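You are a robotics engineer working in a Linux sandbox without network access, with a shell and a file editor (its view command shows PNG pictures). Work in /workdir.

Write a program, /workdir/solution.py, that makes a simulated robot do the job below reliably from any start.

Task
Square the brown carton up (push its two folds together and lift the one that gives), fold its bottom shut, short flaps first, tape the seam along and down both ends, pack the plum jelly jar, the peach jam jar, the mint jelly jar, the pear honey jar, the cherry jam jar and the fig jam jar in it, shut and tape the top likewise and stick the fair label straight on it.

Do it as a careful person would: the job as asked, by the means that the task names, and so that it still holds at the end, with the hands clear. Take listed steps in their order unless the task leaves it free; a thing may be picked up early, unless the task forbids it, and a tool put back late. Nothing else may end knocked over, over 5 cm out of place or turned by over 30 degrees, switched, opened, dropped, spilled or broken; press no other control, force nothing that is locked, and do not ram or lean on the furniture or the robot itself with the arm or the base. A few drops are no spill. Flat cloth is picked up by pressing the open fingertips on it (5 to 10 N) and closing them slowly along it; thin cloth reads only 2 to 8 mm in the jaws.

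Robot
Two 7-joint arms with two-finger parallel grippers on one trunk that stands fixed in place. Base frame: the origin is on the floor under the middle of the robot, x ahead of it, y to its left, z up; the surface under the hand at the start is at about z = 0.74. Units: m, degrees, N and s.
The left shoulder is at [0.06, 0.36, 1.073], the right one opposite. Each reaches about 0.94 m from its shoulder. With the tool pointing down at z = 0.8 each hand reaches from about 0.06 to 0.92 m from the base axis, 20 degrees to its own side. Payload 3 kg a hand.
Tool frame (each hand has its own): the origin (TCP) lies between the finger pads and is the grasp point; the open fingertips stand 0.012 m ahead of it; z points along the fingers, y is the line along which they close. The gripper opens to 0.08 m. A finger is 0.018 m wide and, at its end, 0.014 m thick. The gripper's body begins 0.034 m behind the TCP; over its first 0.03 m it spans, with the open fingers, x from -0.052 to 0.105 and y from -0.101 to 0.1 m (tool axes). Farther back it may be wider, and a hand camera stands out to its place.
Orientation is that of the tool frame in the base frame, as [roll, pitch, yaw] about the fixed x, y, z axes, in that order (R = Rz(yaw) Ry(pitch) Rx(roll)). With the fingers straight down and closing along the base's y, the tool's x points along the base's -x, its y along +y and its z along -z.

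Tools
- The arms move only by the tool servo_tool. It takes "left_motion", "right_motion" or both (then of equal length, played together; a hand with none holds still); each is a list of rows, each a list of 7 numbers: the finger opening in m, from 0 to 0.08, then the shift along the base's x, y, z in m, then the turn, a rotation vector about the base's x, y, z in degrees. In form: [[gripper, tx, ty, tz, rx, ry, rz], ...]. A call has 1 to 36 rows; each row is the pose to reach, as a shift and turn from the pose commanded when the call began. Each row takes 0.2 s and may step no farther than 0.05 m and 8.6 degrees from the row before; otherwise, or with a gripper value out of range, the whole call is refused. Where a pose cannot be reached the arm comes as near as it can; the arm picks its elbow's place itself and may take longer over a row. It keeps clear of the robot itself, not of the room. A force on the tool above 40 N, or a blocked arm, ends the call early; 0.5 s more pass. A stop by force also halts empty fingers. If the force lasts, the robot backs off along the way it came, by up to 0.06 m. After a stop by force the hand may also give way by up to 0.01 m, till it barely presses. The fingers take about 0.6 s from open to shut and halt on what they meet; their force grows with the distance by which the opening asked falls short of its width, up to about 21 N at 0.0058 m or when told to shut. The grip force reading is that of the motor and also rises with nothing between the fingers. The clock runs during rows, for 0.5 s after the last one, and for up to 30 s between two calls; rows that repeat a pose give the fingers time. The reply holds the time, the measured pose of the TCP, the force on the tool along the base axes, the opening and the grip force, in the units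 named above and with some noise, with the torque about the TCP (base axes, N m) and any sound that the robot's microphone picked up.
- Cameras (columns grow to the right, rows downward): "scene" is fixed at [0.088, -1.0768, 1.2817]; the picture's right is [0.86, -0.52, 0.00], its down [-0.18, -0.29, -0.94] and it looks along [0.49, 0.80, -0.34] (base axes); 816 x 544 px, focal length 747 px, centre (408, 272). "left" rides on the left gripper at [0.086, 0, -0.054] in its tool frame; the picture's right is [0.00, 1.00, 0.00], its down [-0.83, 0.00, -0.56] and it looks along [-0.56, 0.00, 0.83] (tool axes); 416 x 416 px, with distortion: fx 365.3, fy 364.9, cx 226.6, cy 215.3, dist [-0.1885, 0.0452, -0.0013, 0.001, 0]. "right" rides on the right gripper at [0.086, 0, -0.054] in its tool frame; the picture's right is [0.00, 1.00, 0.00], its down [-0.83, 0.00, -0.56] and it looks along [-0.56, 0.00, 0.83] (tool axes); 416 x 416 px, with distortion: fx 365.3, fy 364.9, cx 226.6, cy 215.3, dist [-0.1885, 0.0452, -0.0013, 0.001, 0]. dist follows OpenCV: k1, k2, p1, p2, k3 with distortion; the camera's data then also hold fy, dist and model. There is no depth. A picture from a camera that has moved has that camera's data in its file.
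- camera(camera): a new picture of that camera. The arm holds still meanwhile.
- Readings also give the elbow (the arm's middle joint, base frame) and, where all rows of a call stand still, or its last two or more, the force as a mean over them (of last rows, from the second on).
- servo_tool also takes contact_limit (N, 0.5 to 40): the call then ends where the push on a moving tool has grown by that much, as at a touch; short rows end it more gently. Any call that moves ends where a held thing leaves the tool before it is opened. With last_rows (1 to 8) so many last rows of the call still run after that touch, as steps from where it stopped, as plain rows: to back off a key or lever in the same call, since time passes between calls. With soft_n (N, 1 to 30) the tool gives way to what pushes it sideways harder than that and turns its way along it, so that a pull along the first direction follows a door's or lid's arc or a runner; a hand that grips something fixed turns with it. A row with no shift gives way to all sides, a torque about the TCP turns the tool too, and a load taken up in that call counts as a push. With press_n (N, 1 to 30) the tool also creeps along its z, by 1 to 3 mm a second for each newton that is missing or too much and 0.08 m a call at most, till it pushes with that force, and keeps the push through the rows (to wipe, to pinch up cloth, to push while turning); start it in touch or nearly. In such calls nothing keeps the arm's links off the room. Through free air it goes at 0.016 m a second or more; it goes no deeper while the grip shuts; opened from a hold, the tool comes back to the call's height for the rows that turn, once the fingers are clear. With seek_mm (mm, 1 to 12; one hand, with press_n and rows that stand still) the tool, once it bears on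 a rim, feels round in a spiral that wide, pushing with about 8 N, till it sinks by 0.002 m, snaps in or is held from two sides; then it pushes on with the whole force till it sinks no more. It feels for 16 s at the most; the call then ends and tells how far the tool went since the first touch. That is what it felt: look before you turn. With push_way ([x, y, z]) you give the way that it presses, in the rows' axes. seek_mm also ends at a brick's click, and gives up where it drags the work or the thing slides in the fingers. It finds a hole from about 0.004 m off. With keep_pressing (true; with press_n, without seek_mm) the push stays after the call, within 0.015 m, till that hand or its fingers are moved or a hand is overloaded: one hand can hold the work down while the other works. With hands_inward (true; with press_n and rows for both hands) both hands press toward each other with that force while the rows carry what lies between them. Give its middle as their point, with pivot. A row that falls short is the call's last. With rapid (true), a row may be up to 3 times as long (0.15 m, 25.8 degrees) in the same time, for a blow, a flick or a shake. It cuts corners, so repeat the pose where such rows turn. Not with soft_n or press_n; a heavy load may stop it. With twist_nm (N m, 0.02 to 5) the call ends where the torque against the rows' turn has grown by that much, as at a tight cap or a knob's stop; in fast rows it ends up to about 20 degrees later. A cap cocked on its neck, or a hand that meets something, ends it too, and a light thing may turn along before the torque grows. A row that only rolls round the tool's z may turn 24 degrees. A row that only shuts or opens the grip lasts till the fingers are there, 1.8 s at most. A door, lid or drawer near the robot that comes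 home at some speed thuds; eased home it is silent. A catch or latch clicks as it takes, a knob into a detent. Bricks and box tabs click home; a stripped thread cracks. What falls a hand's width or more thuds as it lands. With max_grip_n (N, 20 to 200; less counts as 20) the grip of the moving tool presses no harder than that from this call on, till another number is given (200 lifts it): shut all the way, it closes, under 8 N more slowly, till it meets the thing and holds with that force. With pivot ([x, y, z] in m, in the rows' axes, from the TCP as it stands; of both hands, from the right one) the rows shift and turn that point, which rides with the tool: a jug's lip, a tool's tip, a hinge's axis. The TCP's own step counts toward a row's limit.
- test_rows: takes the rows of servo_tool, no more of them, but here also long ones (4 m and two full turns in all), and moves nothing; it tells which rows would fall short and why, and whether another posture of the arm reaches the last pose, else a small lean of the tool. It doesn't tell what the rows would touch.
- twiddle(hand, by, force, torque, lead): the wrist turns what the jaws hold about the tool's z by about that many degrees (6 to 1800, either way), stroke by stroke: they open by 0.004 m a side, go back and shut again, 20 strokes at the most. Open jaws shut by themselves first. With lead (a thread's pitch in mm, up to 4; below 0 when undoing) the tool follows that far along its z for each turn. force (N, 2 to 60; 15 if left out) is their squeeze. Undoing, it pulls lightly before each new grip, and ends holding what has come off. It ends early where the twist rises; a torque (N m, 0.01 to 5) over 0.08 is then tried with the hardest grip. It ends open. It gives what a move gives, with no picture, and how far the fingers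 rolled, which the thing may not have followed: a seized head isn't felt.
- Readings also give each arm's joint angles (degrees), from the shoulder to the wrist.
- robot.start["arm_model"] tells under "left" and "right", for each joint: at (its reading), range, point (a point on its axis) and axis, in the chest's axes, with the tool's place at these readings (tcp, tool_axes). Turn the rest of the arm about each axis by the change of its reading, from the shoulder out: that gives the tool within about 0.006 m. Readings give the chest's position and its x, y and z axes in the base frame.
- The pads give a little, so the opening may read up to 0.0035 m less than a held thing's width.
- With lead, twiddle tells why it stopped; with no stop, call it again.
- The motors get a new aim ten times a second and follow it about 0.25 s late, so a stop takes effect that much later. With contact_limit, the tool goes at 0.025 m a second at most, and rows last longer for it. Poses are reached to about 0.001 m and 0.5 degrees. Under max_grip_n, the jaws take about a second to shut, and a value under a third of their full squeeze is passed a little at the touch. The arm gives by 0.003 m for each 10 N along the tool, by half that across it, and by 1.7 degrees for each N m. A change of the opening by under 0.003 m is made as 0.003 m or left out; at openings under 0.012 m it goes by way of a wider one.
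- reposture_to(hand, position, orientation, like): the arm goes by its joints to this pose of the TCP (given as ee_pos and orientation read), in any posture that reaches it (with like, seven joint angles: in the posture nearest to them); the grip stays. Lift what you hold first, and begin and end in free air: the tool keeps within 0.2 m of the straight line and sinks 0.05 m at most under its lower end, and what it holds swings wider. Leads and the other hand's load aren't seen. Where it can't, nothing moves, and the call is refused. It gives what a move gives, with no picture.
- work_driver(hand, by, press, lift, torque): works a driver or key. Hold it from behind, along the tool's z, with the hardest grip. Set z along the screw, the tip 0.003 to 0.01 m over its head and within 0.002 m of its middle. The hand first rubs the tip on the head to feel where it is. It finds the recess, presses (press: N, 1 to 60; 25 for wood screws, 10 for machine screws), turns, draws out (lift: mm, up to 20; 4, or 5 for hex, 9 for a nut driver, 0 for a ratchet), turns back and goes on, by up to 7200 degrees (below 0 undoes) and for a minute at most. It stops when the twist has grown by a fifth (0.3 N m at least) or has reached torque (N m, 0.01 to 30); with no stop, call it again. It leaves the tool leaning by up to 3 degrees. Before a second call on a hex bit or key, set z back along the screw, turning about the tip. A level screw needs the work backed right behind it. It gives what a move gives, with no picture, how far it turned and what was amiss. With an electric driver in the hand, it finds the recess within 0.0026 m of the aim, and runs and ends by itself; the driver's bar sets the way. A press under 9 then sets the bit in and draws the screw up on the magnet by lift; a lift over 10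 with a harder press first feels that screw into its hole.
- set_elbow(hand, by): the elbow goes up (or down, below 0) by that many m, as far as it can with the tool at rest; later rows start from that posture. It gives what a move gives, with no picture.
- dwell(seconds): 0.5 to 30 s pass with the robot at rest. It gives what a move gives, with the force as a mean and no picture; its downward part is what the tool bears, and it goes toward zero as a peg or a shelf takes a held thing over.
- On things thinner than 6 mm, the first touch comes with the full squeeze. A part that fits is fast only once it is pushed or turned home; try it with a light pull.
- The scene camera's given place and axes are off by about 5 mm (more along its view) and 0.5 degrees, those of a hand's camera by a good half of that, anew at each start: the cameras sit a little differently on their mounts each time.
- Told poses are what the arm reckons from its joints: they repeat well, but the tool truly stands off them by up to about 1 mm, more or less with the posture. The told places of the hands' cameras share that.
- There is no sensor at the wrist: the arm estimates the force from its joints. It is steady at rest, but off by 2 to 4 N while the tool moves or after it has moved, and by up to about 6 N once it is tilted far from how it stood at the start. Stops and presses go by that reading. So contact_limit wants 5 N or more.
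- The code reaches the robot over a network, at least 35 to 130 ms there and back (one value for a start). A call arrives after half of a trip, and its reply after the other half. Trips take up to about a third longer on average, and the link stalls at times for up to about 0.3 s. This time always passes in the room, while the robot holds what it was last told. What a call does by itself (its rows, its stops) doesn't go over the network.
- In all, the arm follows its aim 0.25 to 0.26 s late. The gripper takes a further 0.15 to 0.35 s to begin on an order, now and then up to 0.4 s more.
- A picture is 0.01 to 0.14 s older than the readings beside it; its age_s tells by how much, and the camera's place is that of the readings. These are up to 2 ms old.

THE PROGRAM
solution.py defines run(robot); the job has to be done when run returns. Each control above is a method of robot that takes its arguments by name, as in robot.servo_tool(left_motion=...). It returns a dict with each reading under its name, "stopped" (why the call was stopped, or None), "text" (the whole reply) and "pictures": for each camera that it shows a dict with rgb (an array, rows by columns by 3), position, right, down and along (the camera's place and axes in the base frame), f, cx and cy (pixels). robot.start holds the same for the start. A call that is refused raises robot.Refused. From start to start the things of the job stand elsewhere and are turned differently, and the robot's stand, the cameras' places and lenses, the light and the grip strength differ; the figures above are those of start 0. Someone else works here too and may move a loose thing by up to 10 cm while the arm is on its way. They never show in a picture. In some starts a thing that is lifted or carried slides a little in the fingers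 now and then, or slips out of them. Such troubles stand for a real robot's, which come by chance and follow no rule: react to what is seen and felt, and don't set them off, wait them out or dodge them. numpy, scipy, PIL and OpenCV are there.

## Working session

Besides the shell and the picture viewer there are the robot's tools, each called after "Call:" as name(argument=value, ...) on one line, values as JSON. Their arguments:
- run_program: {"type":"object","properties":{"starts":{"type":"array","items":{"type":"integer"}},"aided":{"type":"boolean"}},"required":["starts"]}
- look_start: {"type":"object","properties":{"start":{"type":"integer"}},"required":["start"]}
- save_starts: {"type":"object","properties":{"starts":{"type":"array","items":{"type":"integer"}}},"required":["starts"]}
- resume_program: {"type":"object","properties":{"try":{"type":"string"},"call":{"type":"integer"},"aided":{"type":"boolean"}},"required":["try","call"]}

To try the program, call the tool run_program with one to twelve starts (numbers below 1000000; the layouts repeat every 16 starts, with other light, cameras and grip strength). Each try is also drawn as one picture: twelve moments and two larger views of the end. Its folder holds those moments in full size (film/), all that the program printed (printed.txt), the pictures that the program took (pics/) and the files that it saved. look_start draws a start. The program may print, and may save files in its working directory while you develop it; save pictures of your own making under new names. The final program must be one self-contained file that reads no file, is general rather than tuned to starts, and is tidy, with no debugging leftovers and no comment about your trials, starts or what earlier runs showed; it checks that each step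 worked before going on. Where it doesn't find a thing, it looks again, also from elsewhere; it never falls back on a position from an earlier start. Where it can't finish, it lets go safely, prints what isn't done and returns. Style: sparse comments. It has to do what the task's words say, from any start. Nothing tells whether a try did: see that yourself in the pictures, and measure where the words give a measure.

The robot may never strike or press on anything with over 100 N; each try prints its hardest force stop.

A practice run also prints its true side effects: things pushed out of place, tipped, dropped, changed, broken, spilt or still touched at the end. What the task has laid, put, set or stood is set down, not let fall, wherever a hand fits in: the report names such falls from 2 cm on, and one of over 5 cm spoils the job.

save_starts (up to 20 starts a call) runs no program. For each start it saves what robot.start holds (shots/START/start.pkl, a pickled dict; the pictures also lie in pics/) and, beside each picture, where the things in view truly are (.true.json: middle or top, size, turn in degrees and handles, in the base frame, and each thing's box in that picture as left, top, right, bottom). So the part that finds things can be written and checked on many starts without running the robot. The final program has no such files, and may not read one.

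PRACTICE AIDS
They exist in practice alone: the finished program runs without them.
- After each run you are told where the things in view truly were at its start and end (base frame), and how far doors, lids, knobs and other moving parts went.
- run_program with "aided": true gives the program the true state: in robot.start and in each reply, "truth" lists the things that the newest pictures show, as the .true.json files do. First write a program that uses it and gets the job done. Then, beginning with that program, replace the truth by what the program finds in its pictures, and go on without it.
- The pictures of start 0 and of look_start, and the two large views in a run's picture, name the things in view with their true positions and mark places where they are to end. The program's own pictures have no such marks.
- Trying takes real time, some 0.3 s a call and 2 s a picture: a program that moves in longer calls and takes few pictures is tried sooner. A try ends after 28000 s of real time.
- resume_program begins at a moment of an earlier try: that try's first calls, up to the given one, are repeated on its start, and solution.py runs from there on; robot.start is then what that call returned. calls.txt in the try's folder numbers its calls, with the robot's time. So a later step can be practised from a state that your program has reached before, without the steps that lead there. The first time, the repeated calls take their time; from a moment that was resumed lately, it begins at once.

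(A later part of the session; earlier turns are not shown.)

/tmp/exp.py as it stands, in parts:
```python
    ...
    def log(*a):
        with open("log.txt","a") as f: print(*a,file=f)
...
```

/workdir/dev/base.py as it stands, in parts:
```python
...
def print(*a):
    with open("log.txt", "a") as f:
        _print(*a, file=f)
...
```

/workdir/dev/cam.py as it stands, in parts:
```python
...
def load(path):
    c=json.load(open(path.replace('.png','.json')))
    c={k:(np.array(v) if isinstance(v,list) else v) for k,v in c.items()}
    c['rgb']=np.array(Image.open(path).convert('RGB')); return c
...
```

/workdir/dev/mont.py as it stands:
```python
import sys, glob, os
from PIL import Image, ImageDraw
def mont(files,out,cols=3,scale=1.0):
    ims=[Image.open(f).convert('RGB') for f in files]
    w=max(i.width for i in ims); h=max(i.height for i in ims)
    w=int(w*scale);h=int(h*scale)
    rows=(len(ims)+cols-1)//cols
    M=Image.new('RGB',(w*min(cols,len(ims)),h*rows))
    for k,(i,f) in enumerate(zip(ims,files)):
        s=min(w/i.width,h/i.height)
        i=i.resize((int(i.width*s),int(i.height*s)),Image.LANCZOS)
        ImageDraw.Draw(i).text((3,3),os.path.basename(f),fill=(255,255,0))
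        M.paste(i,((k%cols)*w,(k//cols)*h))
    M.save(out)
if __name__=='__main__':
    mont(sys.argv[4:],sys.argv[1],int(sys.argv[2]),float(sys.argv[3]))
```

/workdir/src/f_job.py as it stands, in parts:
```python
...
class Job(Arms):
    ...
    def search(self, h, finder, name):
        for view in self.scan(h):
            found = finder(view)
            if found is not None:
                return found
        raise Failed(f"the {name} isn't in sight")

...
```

```bash
cd /workdir && cat > dev/far.py <<'E'
"""far.py RUN... : force steps at the far wall until the rip"""
import sys,re,glob
for pat in sys.argv[1:]:
  for d in sorted(glob.glob('/workdir/runs/'+pat+'*')):
    L=open(d+'/log.txt').read().split('\n'); out=[]; cur=None; prev=None
    for l in L:
        m=re.match(r'#\d+ \d+s (\w+):\d+\S* \| r \[([^]]*)\] F\[([^]]*)\] o([\d.]+)',l)
        if m:
            x=float(m.group(2).split(',')[0]); F=[int(a) for a in m.group(3).split(',')]
            if m.group(1)=='press_until' and x>0.7:
                if cur is None: cur=[]; out.append(cur); base=prev
                cur.append('%d%s'%(F[0]-base,"'"*int(max(0,float(m.group(4))-0.0219)/0.0006)))
            elif cur is not None and cur[-1][0]!='|': cur.append('|')
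            else: cur=None
            prev=F[0]
        elif 'heard' in l and cur is not None: cur[-1]+='R'*l.count('rip')
    print(d[-11:],'   '.join(' '.join(c) for c in out))
E
python dev/far.py 064 065
```

```text
064_start32 2 4 6R |R   2 4 4R |R
064_start33 1 3 5 6 7 7' 7' 8'' |R   2 4 5R |R
064_start34 1 4 6R |R   3 4 5R |R
064_start35 2 4 6R |R   1 4 5R |R
064_start36 2 4 7 8 8 |R   2R |R
064_start37 1 4 6R |R   2 4 4R |R
064_start38 2 4 6 6 8 6' 8' 8'' |R   1 4 6R |R   1 1 6R |R
064_start39 2 5 8R |R   2R |R
064_start40 
064_start41 -1 1 3R |R   4 6R |R
065_start48 1 3 4R |R   1R |R
065_start49 2 4 6R |R
065_start50 3R |   2R |R
065_start51 -1 2 5R |R   2 4R |R
065_start52 2 2 6 8 |R   2 2R |R
065_start53 2 4 6R |R   2 2 6R |R
065_start54 1 2 5R |R   1 3R |R
065_start55 3 4 6R |R   -1 4R |R
065_start56 3 4 7 8 8' 8' 9' |R   1 4 6 6 6' 6' 7'' 7''' |   1 4 5 6R |R   5 6 6R |R
065_start57 -1R |R   2 6R |R
065_start65 2 4 5R |R   1 5R |R
065_start67 1R |   1R |R
```

```bash
cd /workdir && python - <<'E'
import json,glob
for d in ('065_start56','065_start52','064_start38'):
  fs=[f for f in sorted(glob.glob(f'runs/{d}/pics/*_right.json')) if json.load(open(f))['position'][0]>0.83 and abs(json.load(open(f))['position'][1]+0.14)<0.06]
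  print(d,[f.split('/')[-1][:3] for f in fs])
E
```

```text
065_start56 ['287', '334', '389', '605']
065_start52 ['281', '497']
064_start38 ['273', '326', '543']
```

```bash
cd /workdir && python dev/mont.py v/a.png 3 1.1 runs/065_start56/pics/{287,334,389}_right.png runs/065_start52/pics/281_right.png runs/064_start38/pics/{273,326}_right.png
```

```text
(no output)
```

View /workdir/v/a.png

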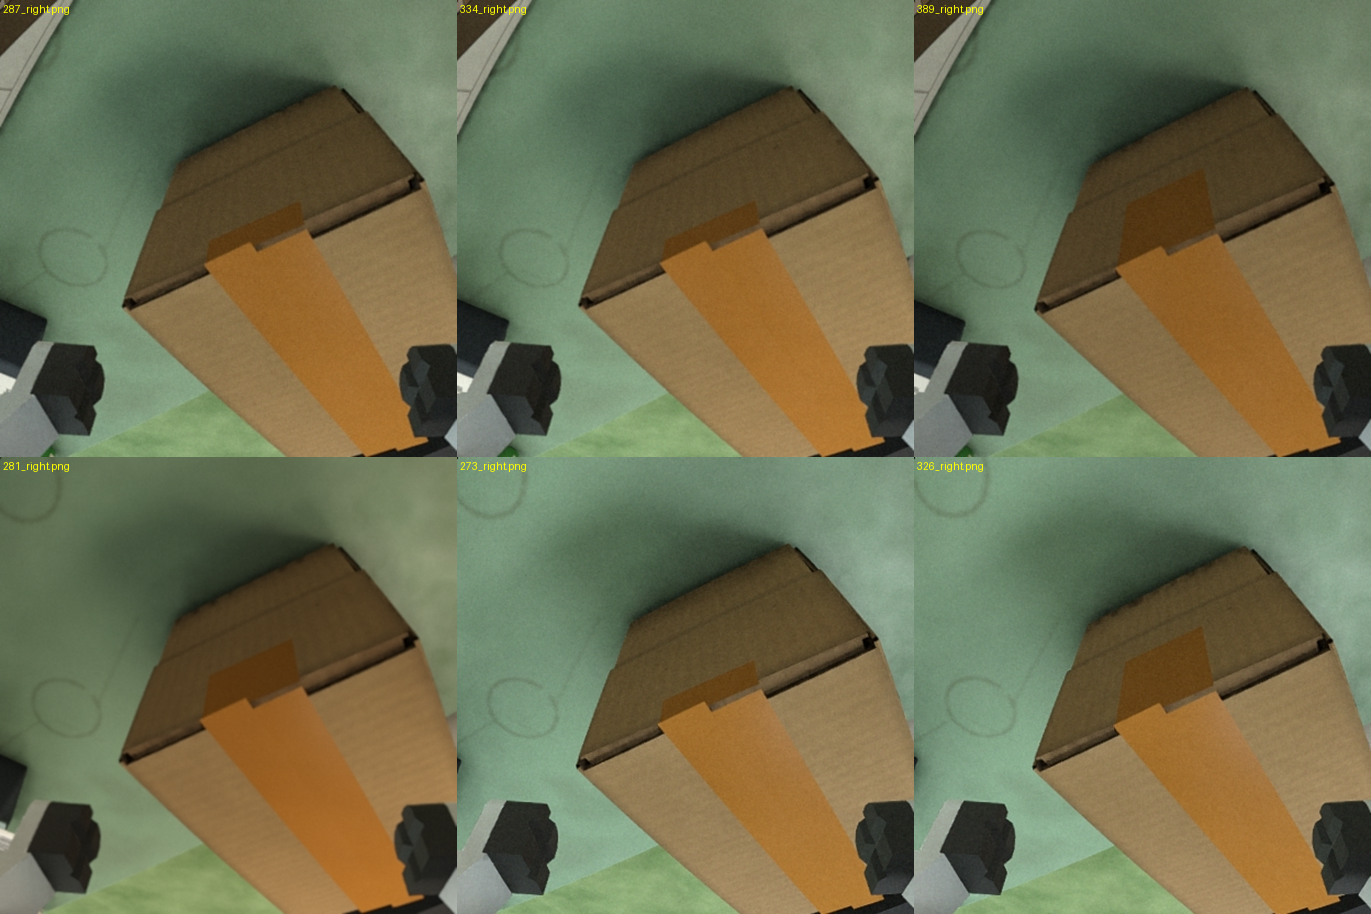

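```bash
cd /workdir && cat > /tmp/h.py <<'E'
import re,glob
for d in sorted(glob.glob('/workdir/runs/06[45]*')):
    L=open(d+'/log.txt').read().split('\n'); rows=[]
    C=[]
    for i,l in enumerate(L):
        m=re.match(r'#(\d+) \d+s (\w+):(\d+)\S* \| r \[([^]]*)\] F\[([^]]*)\] o([\d.]+)',l)
        if m: C.append((m.group(2),[float(a) for a in m.group(4).split(',')],[int(a) for a in m.group(5).split(',')],L[i+1].count('rip')+ (L[i+2].count('rip') if not L[i+1].startswith('#') and not L[i+2].startswith('#') else 0),l))
    out=[]
    for k in range(1,len(C)-4):
        if C[k][0]=='press_until' and C[k][1][0]>0.7 and C[k+1][0]=='lay_tape':
            j=k
            while C[j][0]=='press_until': j-=1
            c=re.search(r'C\[([^]]*)\] (\S+)/',C[j][4]); c2=re.search(r'C\[([^]]*)\] (\S+)/',C[k][4])
            out.append('%s n%d z%.3f top%d yaw%s%s'%('RIP' if C[k][3] else '---',k-j,C[k][1][2],C[k+3][2][2]-C[k+2][2][2],c and c.group(2),' dx%d'%round(1000*(eval(c2.group(1))[0]-eval(c.group(1))[0])) if c and c2 else ''))
    print(d[-11:],' | '.join(out))
E
python /tmp/h.py
```

```text
064_start32 RIP n3 z1.044 top14 yaw-10.0 dx0 | RIP n3 z0.971 top13 yaw173.0 dx0
064_start33 --- n8 z1.044 top13 yaw-10.0 dx-1 | RIP n3 z0.972 top7 yaw172.0 dx0
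064_start34 RIP n3 z1.043 top11 yaw-11.0 dx0 | RIP n3 z0.971 top9 yaw171.0 dx0
064_start35 RIP n3 z1.044 top12 yaw-10.0 dx-1 | RIP n3 z0.972 top14 yaw171.0 dx0
064_start36 --- n5 z1.044 top14 yaw-11.0 dx-1 | RIP n1 z0.971 top13 yaw172.0 dx0
064_start37 RIP n3 z1.043 top12 yaw-10.0 dx0 | RIP n3 z0.972 top11 yaw172.0 dx0
064_start38 --- n8 z1.043 top16 yaw-10.0 dx-1 | RIP n3 z1.044 top15 yaw-7.0 dx0 | RIP n3 z0.971 top16 yaw172.0 dx0
064_start39 RIP n3 z1.044 top17 yaw-10.0 dx0 | RIP n1 z0.970 top13 yaw172.0 dx0
064_start40 
064_start41 RIP n3 z1.044 top15 yaw-10.0 dx0 | RIP n2 z0.971 top15 yaw172.0 dx0
065_start48 RIP n3 z1.044 top6 yaw-11.0 dx0 | RIP n1 z0.972 top8 yaw172.0 dx0Traceback (most recent call last):
  File "/tmp/h.py", line 7, in <module>
    if m: C.append((m.group(2),[float(a) for a in m.group(4).split(',')],[int(a) for a in m.group(5).split(',')],L[i+1].count('rip')+ (L[i+2].count('rip') if not L[i+1].startswith('#') and not L[i+2].startswith('#') else 0),l))
                                                                                                                                                                                                 ~^^^^^
IndexError: list index out of range
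```

```bash
cd /workdir && sed -i "s/L=open(d+'\/log.txt').read().split('\\\\n'); rows/L=open(d+'\/log.txt').read().split('\\\\n')+['','']; rows/" /tmp/h.py && python /tmp/h.py | tail -11; for r in 065_start56 065_start52 064_start36 064_start33 064_start37 065_start54; do grep -E "FIT@(19[0-9]|2[0-2][0-9]|2[45][0-9]|29[0-9]|30[0-9]) " runs/$r/log.txt | grep -E "C\[" | cut -c1-175 | sed -E 's/share.*err/err/' | tail -4; echo; done
```

```text
065_start49 RIP n3 z1.044 top9 yaw-8.0 dx-1
065_start50 RIP n1 z1.044 top11 yaw-10.0 dx0 | RIP n1 z0.971 top12 yaw171.0 dx0
065_start51 RIP n3 z1.043 top10 yaw-10.0 dx0 | RIP n2 z0.971 top15 yaw172.0 dx0
065_start52 --- n4 z1.044 top14 yaw-10.0 dx0 | RIP n2 z0.971 top13 yaw172.0 dx0
065_start53 RIP n3 z1.042 top10 yaw-10.0 dx-1 | RIP n3 z0.970 top15 yaw172.0 dx0
065_start54 RIP n3 z1.043 top11 yaw-10.0 dx0 | RIP n2 z0.971 top11 yaw172.0 dx0
065_start55 RIP n3 z1.045 top12 yaw-10.0 dx0 | RIP n2 z0.972 top9 yaw171.0 dx0
065_start56 --- n7 z1.044 top16 yaw-11.0 dx-1 | RIP n4 z1.044 top12 yaw-11.0 dx0 | RIP n3 z0.971 top14 yaw172.0 dx0
065_start57 RIP n1 z1.043 top13 yaw-10.0 dx0 | RIP n2 z0.972 top10 yaw171.0 dx0
065_start65 RIP n3 z1.043 top12 yaw-10.0 dx0 | RIP n2 z0.970 top11 yaw171.0 dx0
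065_start67 RIP n1 z1.044 top11 yaw-10.0 dx0 | RIP n1 z0.971 top12 yaw172.0 dx0
  FIT@192 [ 0.6736 -0.0948] [-11.   88.4  80.   80.   47.8  50.7] err [-0.6  1.7] dyaw -0.0  C[0.658,-0.169,0.8
  FIT@241 [ 0.6758 -0.0921] [-10.6  87.7  90.   90.   90.   90. ] err [-0.8  2.5] dyaw -0.6  C[0.66,-0.167,0.859

  FIT@192 [ 0.6727 -0.0987] [-10.2  88.   80.   80.   49.8  49.9] err [0.  0.7] dyaw -0.2  C[0.657,-0.172,0.859
  FIT@245 [ 0.675  -0.0969] [-9.1 87.8 90.  90.  90.  90. ] err [0.3 0.3] dyaw -0.1  C[0.66,-0.17,0.859] -9.0/90 bbf:90 btf
  FIT@291 [ 0.6732 -0.098 ] [ -8.1  92.7 -61.7 -64.4 -66.9 -67.8] err [0.2 0.1] dyaw -0.1  C[0.666,-0.172,0.787] 172.0/90 b

  FIT@221 [ 0.6741 -0.0955] [-10.7  87.8  90.   90.   90.   90. ] err [-0.4  0.1] dyaw -0.7  C[0.658,-0.168,0.8
  FIT@247 [ 0.6786 -0.1804] [-7.6 92.4 90.  90.  90.  90. ] err [0.8 0.6] dyaw 0.4  C[0.671,-0.255,0.787] 172.0/90 bbf:90 b
  FIT@251 [ 0.6783 -0.1809] [-8.2 92.7  0.5 -0.1  1.9  2.3] err [0.3 0.2] dyaw -0.2  C[0.671,-0.255,0.787] 172.

  FIT@226 [ 0.6786 -0.0948] [-8.2 87.3 90.  90.  90.  90. ] err [-0.4  0.2] dyaw -0.2  C[0.665,-0.168,0.859] -8.
  FIT@252 [ 0.6804 -0.1796] [-8.1 92.9 90.  90.  90.  90. ] err [0.6 0.4] dyaw -0.1  C[0.673,-0.254,0.787] 172.0/90 bbf:90 
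  FIT@256 [ 0.6801 -0.1798] [-8.  92.5  1.3  0.4  3.2  2.1] err [0.1 0.2] dyaw 0.0  C[0.673,-0.254,0.787] 172.0/

  FIT@219 [ 0.674  -0.0978] [-8.8 87.  90.  90.  90.  90. ] err [-0.2  0.4] dyaw 0.2  C[0.659,-0.171,0.859] -9.
  FIT@229 [ 0.6738 -0.0976] [-8.8 87.1 90.  90.  90.  90. ] err [-0.2  0.7] dyaw 0.2  C[0.659,-0.171,0.859] -9.0/90 bbf:90 
  FIT@245 [ 0.6809 -0.179 ] [-8.  92.7 90.  90.  90.  90. ] err [0.1 1. ] dyaw -0.0  C[0.674,-0.254,0.787] 172.0/90 bbf:90 
  FIT@249 [ 0.6809 -0.1795] [-8.  92.7  1.2  0.3  3.1  1.8] err [-0.   0.5] dyaw -0.0  C[0.674,-0.254,0.787] 172

  FIT@219 [ 0.6738 -0.0971] [-7.9 87.4 90.  90.  90.  90. ] err [-0.7 -0.2] dyaw 0.1  C[0.661,-0.17,0.859] -8.0
  FIT@229 [ 0.6741 -0.0972] [-8.  87.5 90.  90.  90.  90. ] err [-0.4 -0.2] dyaw 0.0  C[0.661,-0.17,0.859] -8.0/90 bbf:90 bt
  FIT@245 [ 0.6795 -0.1792] [-7.9 92.8 90.  90.  90.  90. ] err [-0.1 -0.2] dyaw 0.1  C[0.673,-0.253,0.787] 172.0/90 bbf:90
  FIT@249 [ 0.6797 -0.1795] [-7.9 92.8  1.5  0.1  2.1  2.7] err [ 0.2 -0.5] dyaw 0.1  C[0.673,-0.253,0.787] 172
```

```bash
cd /workdir; ls; ls src dev; wc -l src/*; cat src/f_job.py
```

```text
__pycache__
dev
pics
runs
shots
solution.py
src
start0
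v
dev:
T.py
base.py
brief.py
build.py
cam.py
dbg.py
dry.py
e1.py
far.py
feas.py
gunh.py
kin.py
last.sh
mk.sh
mock.py
mont.py
seg.py
steps.py

src:
a_geo.py
b_see.py
c_fit.py
d_arms.py
e_poses.py
f_job.py
   69 src/a_geo.py
  121 src/b_see.py
  250 src/c_fit.py
  119 src/d_arms.py
  162 src/e_poses.py
  619 src/f_job.py
 1340 total


# ---------------------------------------------------------------- the job

# Where the carton is worked on (x, y, yaw), chosen so that both arms reach all round it.
FLAT_PLACE = vec(0.70, -0.05, -90)
WORK_PLACE = vec(0.68, -0.10, -8)
LANDING_PLACE = vec(0.68, -0.18, -8)
SHOULDER = {"left": vec(0.06, 0.36), "right": vec(0.06, -0.36)}
ASIDE = {"left": vec(0.58, 0.32, 1.1), "right": vec(0.58, -0.45, 1.1)}
PARKING = {"left": ((0.76, 0.68, 0.60), (0.52, 0.555)), "right": ((0.745, 0.67, 0.595), (-0.72, -0.755))}
# Plum, peach, mint, pear, cherry, fig.
JAMS = np.array([(0.39, 0.31, 0.30), (0.57, 0.32, 0.11), (0.26, 0.53, 0.21),
                 (0.45, 0.39, 0.15), (0.62, 0.22, 0.16), (0.49, 0.33, 0.18)])
# Hand, l, n and the hand's yaw for which its fingers fit between the jars.
SLOTS = (("left", 0, -0.038, 90), ("left", 0, 0.038, 90), ("left", -0.056, -0.028, 132),
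         ("right", -0.056, 0.028, 228), ("right", 0.056, 0.028, 132), ("right", 0.056, -0.028, 228))
NEUTRAL = {"left": (5, 10, 5, 105, 0, 60, -20), "right": (0, 5, 5, 110, 0, 60, -20)}
FLAP_POSTURE = (67, 31, -25, 121, -125, 51, 74)
SQUEEZE_POSTURE = {"left": (2, 60, 15, 78, 70, 78, -135), "right": (-25, 40, 28, 119, 92, 60, -158)}
LABEL_POSTURE = (0, 45, 10, 100, -110, 28, 20)
LYING_SPREAD, STANDING_SPREAD = (0.015, 0.015, 5, 12), (0.015, 0.015, 5, 3, 8, 8, 8, 8)


def need(condition, trouble):
    if not condition:
        raise Failed(trouble)


class Job(Arms):
    def __init__(self, robot):
        super().__init__(robot)
        self.held = {}
        self.lying = self.standing = self.gun = self.gun_home = self.label = self.spots = self.views = None
        self.peeled = False

    def attempt(self, action, *arguments, **options):
        try:
            action(*arguments, **options)
        except (Failed, self.robot.Refused):
            pass

    def holds(self, h):
        return h in self.held and self.opening(h) > 0.001 and not self.grip[h]

    def let_go(self):
        """Puts down what the hands hold and takes them up and away."""
        for h in ("right", "left"):
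            self.wait(0.5)
            for _ in range(3):
                if self.holds(h):
                    self.attempt(self.go, h, raised(self.aim[h], 0.1), step=0.03)
                    self.attempt(self.put_down, h, *self.held[h])
            if self.holds(h):
                self.attempt(self.lower, h, raised(self.aim[h], -0.3), 10)
            self.held.pop(h, None)
            p, R = self.aim[h]
            self.attempt(self.go, h, (p, R, max(self.grip[h], min(self.opening(h) + 0.015, 0.08))), (p - 0.05 * R[:, 2],))
            self.attempt(self.go, h, raised(self.aim[h], np.clip(1.08 - self.aim[h][0][2], 0, 0.25)))
        for h in HANDS:
            self.attempt(self.reposture, h, (ASIDE[h], DOWN), NEUTRAL[h])

    def put_down(self, h, pose, height, opening, slow=0.02):
        self.go(h, raised(pose, height), raised(pose, slow), step=0.04)
        self.set_down(h, pose, min(height, 0.15), opening, 10)

    def set_down(self, h, pose, height, opening, limit):
        need(self.lower(h, pose, limit) < 0.018, "something is in the way")
        self.go(h, (None, None, opening))
        self.held.pop(h)
        self.go(h, raised(self.aim[h], 0.025), step=0.0125)
        self.go(h, raised(pose, height))

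    # ------------------------------------------------------------ looking

    def scan(self, h):
        """Views of the hand's side of the table from more and more places."""
        for x, y, z in ((0.6, 0.3, 1.16), (0.6, 0.5, 1.16), (0.6, 0.12, 1.16), (0.7, 0.35, 1.1), (0.52, 0.4, 1.1)):
            self.go(h, (vec(x, SIDE[h] * y - 0.05, z), DOWN, 0.08))
            yield self.look(h)

    def search(self, h, finder, name):
        for view in self.scan(h):
            found = finder(view)
            if found is not None:
                return found
        raise Failed(f"the {name} isn't in sight")

    def survey_jars(self, count):
        """Lids of the jars that stand on the table, from left to right."""
        lids = []
        for views in zip(*map(self.scan, HANDS)):
            for lid in [lid for view in views for lid in find_lids(view)]:
                inside = self.standing is not None and apart(lid, self.standing) < 0.11
                if not inside and all(apart(lid, other) > 0.03 for other in lids):
                    lids.append(lid)
            if len(lids) >= count:
                return sorted(lids, key=lambda lid: -lid[1])
        raise Failed("not all jars are in sight")

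    def overlook(self, point):
        """Both cameras look at the point from the robot's side, and again from elsewhere if asked."""
        for yaw, distance in ((125, 0.48), (100, 0.55), (145, 0.58)):
            self.both(lambda h: [(*looking_at(point, SIDE[h] * yaw, distance), 0.08)])
            yield [self.look(h) for h in HANDS]

    def see_sleeve(self, *corners):
        middle = vec(0.7, -0.1, TABLE + 0.04) if self.lying is None else Sleeve(self.lying).at(0, -0.05, 0.05)
        for views in self.overlook(middle):
            if corners:
                guesses = [np.r_[self.lying[:3], corner] for corner in corners]
                found = find_carton(views, lying_shape, guesses, LYING_SPREAD)
            else:
                found = find_flat_carton(views)
            if found is not None:
                self.lying = found
                return Sleeve(found)
        raise Failed("the carton isn't in sight")

    def see_box(self, upright, *flaps):
        """flaps: pairs of angles that the short and the long upper flaps may have."""
        guesses = [np.r_[self.standing[:3], 90, short, short, long, long] for short, long in flaps]
        for views in self.overlook(vec(*self.standing[:2], rim_height(upright) - 0.025)):
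            found = find_carton(views, lambda p: standing_shape(p, upright), guesses, STANDING_SPREAD)
            if found is not None:
                self.standing, self.views = found, views
                return Box(found, upright)
        raise Failed("the carton isn't in sight")

    # ------------------------------------------------------------ jars

    def jar_grip(self, h, lid, near):
        """Yaw at which the fingers keep clear of the things near, and the tilt that a far jar needs."""
        x, y = lid[:2] - SHOULDER[h]
        tilt, outward = np.clip(300 * (math.hypot(x, y) - 0.765), 0, 42), math.degrees(math.atan2(y, x))
        turns = range(-90, 91, 15) if tilt < 8 else range(-30, 31, 15)
        yaw = max((outward + a for a in turns), key=lambda a: min(
            0.018, *(room(lid + s * heading(a + 90), near) for s in (0.044, -0.044))) - 1e-5 * abs(a - outward))
        return yaw, turn(Y, -tilt) @ DOWN

    def take_jar(self, h, lid, R, depth):
        back = 0.06 * R[:, 2] * (1, 1, 0)
        self.go(h, (lid + 0.13 * Z - back, R, 0.074), (lid + (0.06 + np.linalg.norm(back)) * Z - back,))
        seen = lid_centre(self.look(h), lid)
        need(seen is not None and apart(seen, lid) < 0.013, "a jar isn't where it was")
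        seen -= back / 0.04 * np.clip(apart(seen, SHOULDER[h]) - 0.893, 0, 0.009)
        self.go(h, (seen + 0.022 * Z,), step=0.025)
        self.go(h, (seen - depth * Z,), contact_limit=12)
        width = self.shut(h)
        self.held[h] = ((seen - depth * Z, R), 0.12, 0.074)
        need(0.046 < width < 0.056, "the fingers missed a jar")
        return width

    def park_jars(self):
        """Makes room round the carton."""
        lids = self.survey_jars(6)
        self.label = self.search("left", find_label, "label")
        self.gun = self.search("right", find_gun, "tape gun")
        fixtures = feeder_shape(self.label) + gun_shape(self.gun)
        if self.spots is None:
            rows = {h: [[vec(x, y, LID) for x in xs] for y in ys] for h, (xs, ys) in PARKING.items()}
            self.spots = {h: max(rows[h], key=lambda row: min([0.07] + [room(p, fixtures) for p in row])) for h in HANDS}
        for h, own in zip(HANDS, (lids[:3], lids[3:])):
            loose = sorted((j for j in own if all(apart(j, p) > 0.02 for p in self.spots[h])), key=lambda j: j[0])
            free = [p for p in self.spots[h] if all(apart(j, p) > 0.02 for j in own)]
            while loose:
                lid, spot = loose.pop(0), free.pop(0)
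                yaw, R = self.jar_grip(h, lid, fixtures + [drum(j, 0.026, 0) for j in loose])
                self.take_jar(h, lid, turn(Z, yaw) @ R, 0.007)
                self.go(h, raised(self.aim[h], 0.1))
                self.put_down(h, (spot - 0.0065 * Z, R), 0.1, 0.074)

    def calibrate(self):
        """Finds how the hand cameras sit by looking at the parked jars from several sides."""
        sightings = {h: [] for h in HANDS}
        for yaw, distance in ((180, 0.22), (110, 0.24), (120, 0.45), (180, 0.45), (230, 0.42), (235, 0.24)):
            self.both(lambda h: [(*looking_at(self.spots[h][1], SIDE[h] * yaw, distance), 0.08)])
            for h in HANDS:
                view = self.look(h)
                seen = [lid_centre(view, spot) for spot in self.spots[h]]
                sightings[h] += [(view, k, view.project(lid)) for k, lid in enumerate(seen) if lid is not None]
        self.both(lambda h: [raised(self.aim[h], 0.1), (ASIDE[h], DOWN)])
        for h in HANDS:
            need(len(sightings[h]) >= 10, "the parked jars aren't in sight")
            self.mount[h], misfit = camera_mount(sightings[h], self.spots[h])
            need(misfit < 5, "the views of the parked jars don't agree")

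    def empty_slots(self):
        box = self.see_box(True, (-60, -65))
        self.both(lambda h: [(ASIDE[h], DOWN)])
        return box, [slot for slot in SLOTS if all(lid_centre(view, box.lid(*slot[1:3])) is None for view in self.views)]

    def pack(self):
        box, slots = self.empty_slots()
        for lid, (h, l, n, yaw) in zip(self.name_jars(slots), slots):
            other = HANDS[h == "left"]
            if apart(self.aim[other][0], box.origin) < 0.33:
                self.go(other, (ASIDE[other], DOWN))
            width = self.take_jar(h, lid, DOWN, 0.003)
            self.go(h, raised(self.aim[h], 0.15))
            place = box.lid(l, n) - 0.003 * Z, tool(-Z, heading(box.yaw + yaw))
            self.put_down(h, place, 0.15, width + 0.007, slow=0.075)
        need(not self.empty_slots()[1], "not all jars stand in the carton")

    def name_jars(self, slots):
        """Lids of the jars that are still to pack in the order of the list, each hand's by their colours."""
        lids, ordered = self.survey_jars(len(slots)), []
        for h, jams in zip(HANDS, (JAMS[:3], JAMS[3:])):
            own = lids[len(ordered):][:sum(slot[0] == h for slot in slots)]
            if len(own) > 1:
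                self.go(h, looking_at(np.mean(own, 0) - 0.03 * Z, SIDE[h] * 120, 0.3))
                view = self.look(h)
                colours = np.array([jam_colour(view, lid) for lid in own])
                order = min(permutations(range(len(own))), key=lambda o: np.sum((colours[list(o)] - jams[-len(own):]) ** 2))
                own = [own[k] for k in order]
            ordered += own
        return ordered

    # ------------------------------------------------------------ squaring up

    def slide_flat(self):
        """Both hands press on the flat carton and slide it to where they reach its folds."""
        for press in (0.003, 0.003, 0.004, 0.005, 0.005):
            sleeve = self.see_sleeve()
            if same_place(self.lying, FLAT_PLACE, 0.012, 4):
                return sleeve
            way = [Sleeve(p) for p in np.linspace(self.lying, np.r_[FLAT_PLACE, 2], 7)]
            self.both(lambda h: [sleeve.on_flat(h, -0.15), sleeve.on_flat(h, -0.02)])
            self.both(lambda h: [sleeve.on_flat(h, -0.004)], step=0.008)
            self.both(lambda h: [sleeve.on_flat(h, press)], step=0.0015)
            self.both(lambda h: [place.on_flat(h, press) for place in way[1:]], step=0.008, deg=3)
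            self.both(lambda h: [way[-1].on_flat(h, -0.1)])
            self.lying = np.r_[FLAT_PLACE, 2]
        raise Failed("the flat carton doesn't slide")

    def open_folds(self, sleeve):
        def folds(gap, up=0.0):
            return {"left": [raised(sleeve.left_fold(gap), up)], "right": [raised(sleeve.right_fold(gap), up)]}

        self.move(folds(0.01, 0.1))
        self.move(folds(0.006, 0.012), step=0.025)
        self.move(folds(0.005), step=0.002)
        self.move(folds(-0.005), step=0.003)
        lifts = ((3, 6), (6, 6), (12, 6), (20, 10), (30, 20), (40, 28), (50, 36), (60, 44))
        self.move({"left": [sleeve.left_fold(-0.0075, tilt) for _, tilt in lifts],
                   "right": [sleeve.right_fold(-0.0075, corner) for corner, _ in lifts]}, step=0.005, deg=4)
        self.wait(2)
        self.go("right", *[sleeve.right_fold(0.0004 * (60 - a) - 0.0075, a) for a in (50, 40, 30, 20)], step=0.015)
        clear = sleeve.right_fold(0.025, 20)
        self.move({"left": [raised(sleeve.left_fold(0.008, 44), 0.01), raised(sleeve.left_fold(0.03, 20), 0.2)],
                   "right": [clear, raised(clear, 0.15)]})

    def overbend(self, sleeve, seconds):
        """Bends the corners well past square, since the card springs back."""
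        waiting = sleeve.at(-0.17, 0.12, 0.22), turn(Y, -20) @ DOWN, 0.07
        beside = sleeve.right_wall(sleeve.corner - 3, 0.012)
        self.move({"left": [waiting], "right": [raised(beside, 0.2)]})
        self.move({"left": [sleeve.lower_flap(0.04, 0.03), sleeve.lower_flap(0, 0.005)], "right": [beside]}, step=0.035)
        self.go("left", sleeve.lower_flap(0, -0.006), step=0.004)
        self.go("right", *map(sleeve.right_wall, sweep(sleeve.corner, 135.5, 5)))
        self.wait(seconds)
        self.go("right", *map(sleeve.right_wall, sweep(135.5, 63, 5)), raised(sleeve.right_wall(63, 0.01), 0.12))
        self.go("left", sleeve.lower_flap(0, 0.01), sleeve.lower_flap(0.06, 0.04), step=0.02)
        self.go("left", waiting)

    def square(self):
        if self.lying is None or self.see_sleeve(2, 25, 90, 50, 70).corner < 12:
            self.open_folds(self.slide_flat())
            need(self.see_sleeve(25, 2, 40).corner >= 12, "the folds didn't give")
        for seconds in (12, 18, 25):
            if self.lying[3] > 87:
                return
            self.overbend(Sleeve(self.lying), seconds)
            self.see_sleeve(90, 70)
        need(self.lying[3] > 84, "the carton springs back from square")

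    def has_stood_up(self):
        """After a mishap the tube may lie or stand."""
        views = next(self.overlook(vec(*WORK_PLACE[:2], TABLE + 0.09)))
< truncated lines 325-398 >
...nd over end."""
        if not self.bottom_is_up():
            return
        box, goal = Box(self.standing, False), Box(LANDING_PLACE, True)
        low, high = 0.1, 0.17
        end = HIGH + FLAP + BOARD / 2 - low
        for h in HANDS:
            self.go(h, (box.at(-0.03, 0.2 * SIDE[h], 0.16),))
            self.reposture(h, box.squeeze(h, 0, 0.26, 0.08), SQUEEZE_POSTURE[h])
        self.both(lambda h: [box.squeeze(h, 0, low + 0.01, 0.04), box.squeeze(h, 0, low, 0.008)], step=0.03)
        self.both(lambda h: [box.squeeze(h, 0, low, -0.004)], step=0.003)
        self.both(lambda h: [box.squeeze(h, 0, high, -0.004)], step=0.015)
        self.both(lambda h: [box.squeeze(h, roll, high, -0.004) for roll in sweep(0, 180, 6)])
        self.both(lambda h: [goal.squeeze(h, 180, z, -0.004) for z in (0.15, end + 0.012)], step=0.015, deg=3)
        self.both(lambda h: [goal.squeeze(h, 180, end + 0.001, -0.004), goal.squeeze(h, 180, end + 0.003, 0.007)], step=0.004)
        self.both(lambda h: [goal.squeeze(h, 180, end + 0.05, 0.015), goal.squeeze(h, 180, 0.27, 0.08)], step=0.035)
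        self.standing = LANDING_PLACE
        for h in HANDS:
            self.reposture(h, looking_at(goal.origin, SIDE[h] * 125, 0.48), NEUTRAL[h])
        need(not self.bottom_is_up(), "the carton hasn't turned over")

    def spread_flaps(self):
        """Bends the top flaps outward, out of the hands' way."""
        box = self.settle(True, (0, 0), (0, -65), (-60, -65))
        for pose, angle in ((box.spread_long, -118), (box.spread_short, -110)):
            self.both(lambda h: [raised(pose(h, 0, 0.008), 0.07)])
            self.both(lambda h: [pose(h, 0, 0.008)] + [pose(h, a) for a in sweep(0, angle)], step=0.018)
            self.wait(6)
            self.both(lambda h: [pose(h, a) for a in sweep(angle, -55, 10)] + [raised(pose(h, -55), 0.12)])
        self.see_box(True, (-60, -65), (0, -65), (0, 0))
        need(max(self.standing[4:]) < -40, "the top flaps don't stay open")

    def shut_top(self):
        """The left hand keeps both short flaps down until the first long flap lies over them."""
        box = self.see_box(True, (-60, -65), (55, -65), (80, 38))
        if min(self.standing[6:]) > 28:
            return
        start = min(*self.standing[4:6], 0) - 2
        self.both(lambda h: [raised(box.pull_short(h, start, 0.012), 0.12)])
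        self.both(lambda h: [box.pull_short(h, start, 0.012)], step=0.02)
        self.both(lambda h: [box.pull_short(h, a) for a in sweep(start, 40)], step=0.015)
        self.move({"left": [box.pull_short("left", max(a - 28, 40)) for a in sweep(40, 126)],
                   "right": [box.pull_short("right", min(a, 97)) for a in sweep(40, 126)]}, step=0.015)
        for h, angle, reached in (("right", self.standing[7] - 2, 65), ("left", self.standing[6] - 2, -24)):
            p, out, beside = self.aim[h][0], SIDE[h] * box.n, box.push_long(h, angle, 0.014)
            self.go(h, (p + 0.03 * Z + 0.012 * out,), (p + 0.09 * Z + 0.08 * out,), raised(beside, 0.08), beside)
            self.go(h, *[box.push_long(h, a) for a in sweep(angle, reached)], step=0.015)
        self.go("right", *[box.push_long("right", a) for a in sweep(65, 91)], step=0.015)
        self.go("left", *[box.push_long("left", a) for a in sweep(-24, 90)], step=0.015)
        self.wait(7)
        self.both(lambda h: [box.push_long(h, a) for a in sweep(90, 34, 14)] + [raised(box.push_long(h, 34, 0.02), 0.08)])
        self.see_box(True, (80, 38), (55, 0), (55, -65))
        need(min(self.standing[6:]) > 28, "the top flaps have sprung back")

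    # ------------------------------------------------------------ tape

    def hover_over_gun(self):
        for _ in range(4):
            above = gun_hold(self.gun)[0]
            self.go("right", (above + 0.25 * Z, turn(Z, self.gun[2]) @ DOWN, 0.04), (above + 0.17 * Z,))
            expected, seen = self.gun, find_gun(self.look("right"))
            self.gun = self.search("right", find_gun, "tape gun") if seen is None else seen
            if seen is not None and same_place(seen, expected, 0.004, 2):
                return
        raise Failed("the tape gun isn't seen clearly")

    def take_gun(self):
        self.hover_over_gun()
        hold = gun_hold(self.gun)
        self.go("right", raised(hold, 0.04))
        self.go("right", hold, step=0.005, contact_limit=15)
        need(0.019 < self.shut("right") < 0.025, "the fingers missed the gun's handle")
        if self.gun_home is None:
            self.gun_home = self.gun
        self.gun = self.gun_home
        self.held["right"] = (raised(gun_hold(self.gun), 0.001), 0.15, 0.038)
        self.go("right", raised(hold, 0.15), step=0.03)

    def put_gun_back(self):
        if not self.holds("right"):
            self.take_gun()
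        self.put_down("right", *self.held["right"])
        self.gun_home = None

    def press_until(self, sound, pose, depths, box, limit):
        """Presses the gun on an end wall, step by step, until the sound comes or the push has grown to the limit."""
        before = self.force("right")
        for depth in depths:
            self.go("right", pose(depth), step=0.005)
            if sound in self.heard or abs((self.force("right") - before) @ box.l) > limit:
                return depth
        return None

    def is_taped(self, box):
        """Looks along the seam from both ends."""
        for h, way, yaw in (("left", -1, 160), ("right", 1, -30)):
            before = self.aim[h]
            self.go(h, looking_at(box.at(way * HALF_L, 0, -0.01), box.yaw + yaw, 0.185))
            view = self.look(h)
            self.go(h, before)
            seam = [view.along(box.at(0, n, 0), box.at(way * 0.104, n, 0)) for n in (-0.012, 0.012)]
            wall = view.along(box.at(way * HALF_L, 0, -0.002), box.at(way * HALF_L, 0, -0.038))
            if min(is_tape(line).mean() for line in seam + [wall]) < 0.9:
                return False
        return True

    def tape(self, upright):
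        for strip in range(3):
            box = self.see_box(upright, (90, 90), (90, 55), (80, 38))
            if min(self.standing[6:]) > 65 and self.is_taped(box):
                break
            need(strip < 2, "the tape doesn't cover the seam and both ends")
            self.lay_tape(box)
        if self.gun_home is not None:
            self.put_gun_back()

    def lay_tape(self, box):
        end, top, low = HALF_L + ROLLER, BOARD / 2 + ROLLER, -0.04
        self.move({"left": [raised(box.clamp(30), 0.08)], "right": [(ASIDE["right"], DOWN)]})
        self.go("left", box.clamp(30, -0.008), step=0.025)
        for angle in (45, 60, 75):
            self.go("left", box.clamp(angle), step=0.005)
        self.go("left", box.clamp(90), box.clamp(90, 0.006), step=0.004)
        self.take_gun()

        self.go("right", box.roller(end + 0.02, 0.09, 14), step=0.04, deg=7)
        self.go("right", box.roller(end + 0.01, 0, 14), box.roller(end + 0.007, low, 14), step=0.02)
        depth = self.press_until("rip", lambda d: box.roller(end - d, low, 14), np.arange(0.002, 0.024, 0.003), box, 8)
        need(depth is not None, "the tape doesn't take on the far end")
        self.go("right", box.roller(end - depth - 0.003, low, 14), box.roller(end - depth - 0.003, -0.006, 16), step=0.005)
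        self.go("right", box.roller(end - 0.002, -0.004, 14), box.roller(end - 0.002, top + 0.006, 14),
                box.roller(0.096, top + 0.006, 5), step=0.005, deg=4)
        hanging = self.force("right")[2]
        self.go("right", box.roller(0.096, top - 0.003, 5), step=0.003)
        top += np.clip((self.force("right")[2] - hanging - 13) / 2500, -0.006, 0.006)
        self.go("right", box.roller(0.05, top - 0.003, 0), step=0.008)
        need(self.opening("right") < 0.0245, "the gun has turned in the fingers")

        self.go("left", raised(self.aim["left"], 0.03), box.steady(0.03), box.steady(0.004))
        self.go("left", box.steady(-0.007), step=0.004)
        self.go("right", *[box.roller(l, top - 0.003, swing) for l, swing in ((0, 0), (-0.05, 5), (-0.09, 15), (-0.105, 20))],
                step=0.008, deg=3)
        self.go("right", box.roller(-0.106, top + 0.005, 22), box.roller(-end - 0.008, top + 0.002, 45),
                box.roller(-end - 0.008, -0.008, 76), step=0.008, deg=5)
        self.go("left", box.steady(-0.007, 8), deg=5)
        depth = self.press_until("rip", lambda d: box.roller(d - end, -0.008, 76), np.arange(-0.002, 0.017, 0.003), box, 4.5)
        need(depth is not None, "the tape doesn't take on the near end")
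        self.go("right", box.roller(depth + 0.003 - end, low, 76), step=0.004)
        self.go("right", box.roller(depth - 0.003 - end, low, 60), box.roller(depth - 0.003 - end, low, 40), deg=4)
        if "snap" not in self.heard:
            self.press_until("snap", lambda d: box.roller(depth + d - end, low, 38), np.arange(-0.001, 0.014, 0.002), box, 9)
        self.go("right", box.roller(-end - 0.03, low, 40), step=0.01)
        self.go("right", box.roller(-end - 0.03, 0.05, 30), (vec(0.5, -0.4, box.origin[2] + 0.24),), step=0.03)
        self.go("left", box.steady(0.03, 8), box.steady(0.16, 8))
        self.put_gun_back()

    # ------------------------------------------------------------ label

    def peel_label(self):
        self.both(lambda h: [looking_at(vec(*self.label[:2], LABEL_Z), 180, 0.26) if h == "left" else (ASIDE[h], DOWN)])
        seen = find_label(self.look("left"))
        if seen is None and self.peeled:
            return
        self.label = self.search("left", find_label, "label") if seen is None else seen
        ahead, self.peeled = heading(self.label[2]), True

        def at(along, up, pitch, opening=None):
            return nip(vec(*self.label[:2], LABEL_Z + up) + along * ahead, ahead, pitch, opening)

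        self.go("left", (at(-0.1, 0.15, 40)[0], None, 0.03))
        self.reposture("left", at(-0.08, 0.07, 40), LABEL_POSTURE)
        self.go("left", at(-0.063, 0.019, 40), at(-0.032, -0.003, 40), at(-0.032, 0.012, 40), step=0.012)
        self.shut("left")
        self.go("left", at(-0.033, 0.018, 42), at(-0.03, 0.03, 45), at(-0.018, 0.058, 45), step=0.005)
        self.go("left", at(-0.023, 0.1, 45), step=0.01)
        self.go("left", at(-0.04, 0.14, 45))

    def held_label(self, box):
        """How the label sits in the left hand, as the right camera sees it over the carton."""
        hover = nip(box.at(-0.009, LABEL_N, 0.087), box.l, 40, 0.0)
        if angle_between(self.aim["left"][1], hover[1]) > 60:
            self.reposture("left", raised(hover, 0.1), LABEL_POSTURE)
        self.go("left", raised(hover, 0.035), hover, step=0.03, deg=6)
        for yaw in (-70, -50):
            self.go("right", (*looking_at(box.at(0.02, LABEL_N, 0.055), box.yaw + yaw, 0.25), 0.08))
            seat = best_fit([self.look("right")], lambda p: held_label_shape(p, self.pose("left")),
                            [(0, 0, 0, 8), (0.012, 0, 15, 8), (0.012, 0, -15, 8)], (0.01, 0.008, 10, 3), 0.55, paperness)
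            if seat is not None:
                return seat
        return None

    def lay_label(self, box, seat):
        """Lays it far end first; the right hand holds it down while the left finger comes off the glue."""
        def at(along, up, opening=None):
            p, R, _ = nip(box.at(along, LABEL_N, BOARD / 2 + up), box.l, 40)
            straight = R @ turn(Y, -seat[2])
            return p - 0.002 * R[:, 2] - straight @ vec(seat[1], 0, max(seat[0], -0.004)), straight, opening

        self.go("left", at(-0.009, 0.08), at(-0.009, 0.07))
        self.go("left", at(-0.015, 0.055), at(-0.022, 0.042), at(-0.028, 0.029), at(-0.031, 0.019), step=0.005)
        self.go("right", box.pin_label(0.1), box.pin_label(0.02))
        self.go("right", box.pin_label(-0.0035), step=0.004)
        self.go("left", at(-0.031, 0.022, 0.008), (), ())
        self.go("left", at(-0.047, 0.027), at(-0.066, 0.034), step=0.004)
        self.move({"left": [at(-0.09, 0.1), at(-0.09, 0.16)], "right": [box.pin_label(0.06), (ASIDE["right"], DOWN)]})
        self.reposture("left", (ASIDE["left"], DOWN), NEUTRAL["left"])

    def laid_label(self, box):
        for yaw, distance in ((180, 0.28), (230, 0.34)):
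            self.go("right", (*looking_at(box.at(0, LABEL_N, 0), box.yaw + yaw, distance), 0.08))
            label = find_label(self.look("right"), box.origin[2] + BOARD / 2)
            if label is not None and apart(label, box.origin) < 0.1:
                return label
        return None

    def stick_label(self):
        box = self.see_box(True, (90, 90))
        self.both(lambda h: [(ASIDE[h], DOWN)])
        label = self.laid_label(box) if self.peeled else None
        if label is None:
            self.peel_label()
            seat = self.held_label(box)
            need(seat is not None, "the label isn't in the fingers")
            self.lay_label(box, seat)
            label = self.laid_label(box)
            need(label is not None, "the label isn't on the carton")
        self.press_label(label, box.origin[2] + BOARD / 2)
        need(abs(label[2] - box.yaw) < 4, "the label is askew")

    def press_label(self, label, top):
        for opening in (0.04, 0.0):
            presses = [(vec(*label[:2], top + 0.012) + along * heading(label[2]), turn(Z, label[2]) @ DOWN, opening)
                       for along in (0.0375, 0.0125, -0.0125, -0.0375)]
            self.go("right", raised(presses[0], 0.02), (), ())
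            self.go("right", *[raised(press, z) for press in presses for z in (0.008, -0.0035, -0.0035, -0.0035, 0.008)], step=0.007)
        self.go("right", raised(self.aim["right"], 0.1), (ASIDE["right"], DOWN, 0.08))


# What is done, how, and how often it may be tried.
STEPS = (("making room round the carton", Job.park_jars, 12),
         ("checking the hand cameras", Job.calibrate, 3),
         ("squaring the carton", Job.square, 4),
         ("standing it bottom up", Job.stand_up, 5),
         ("folding the short bottom flaps", Job.fold_short, 4),
         ("folding the long bottom flaps", Job.fold_long, 3),
         ("taping the bottom", lambda job: job.tape(False), 5),
         ("turning the carton over", Job.turn_over, 3),
         ("opening the top", Job.spread_flaps, 4),
         ("packing the jars", Job.pack, 12),
         ("shutting the top", Job.shut_top, 3),
         ("taping the top", lambda job: job.tape(True), 5),
         ("sticking the label on", Job.stick_label, 4))


def run(robot):
    job = Job(robot)
    for number, (name, step, tries) in enumerate(STEPS):
        for _ in range(tries):
            try:
                step(job)
                break
            except (Failed, robot.Refused) as trouble:
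                print(f"Trouble in {name}: {trouble}")
                job.let_go()
        else:
            print("Not done: " + ", ".join(entry[0] for entry in STEPS[number:]))
            return
```

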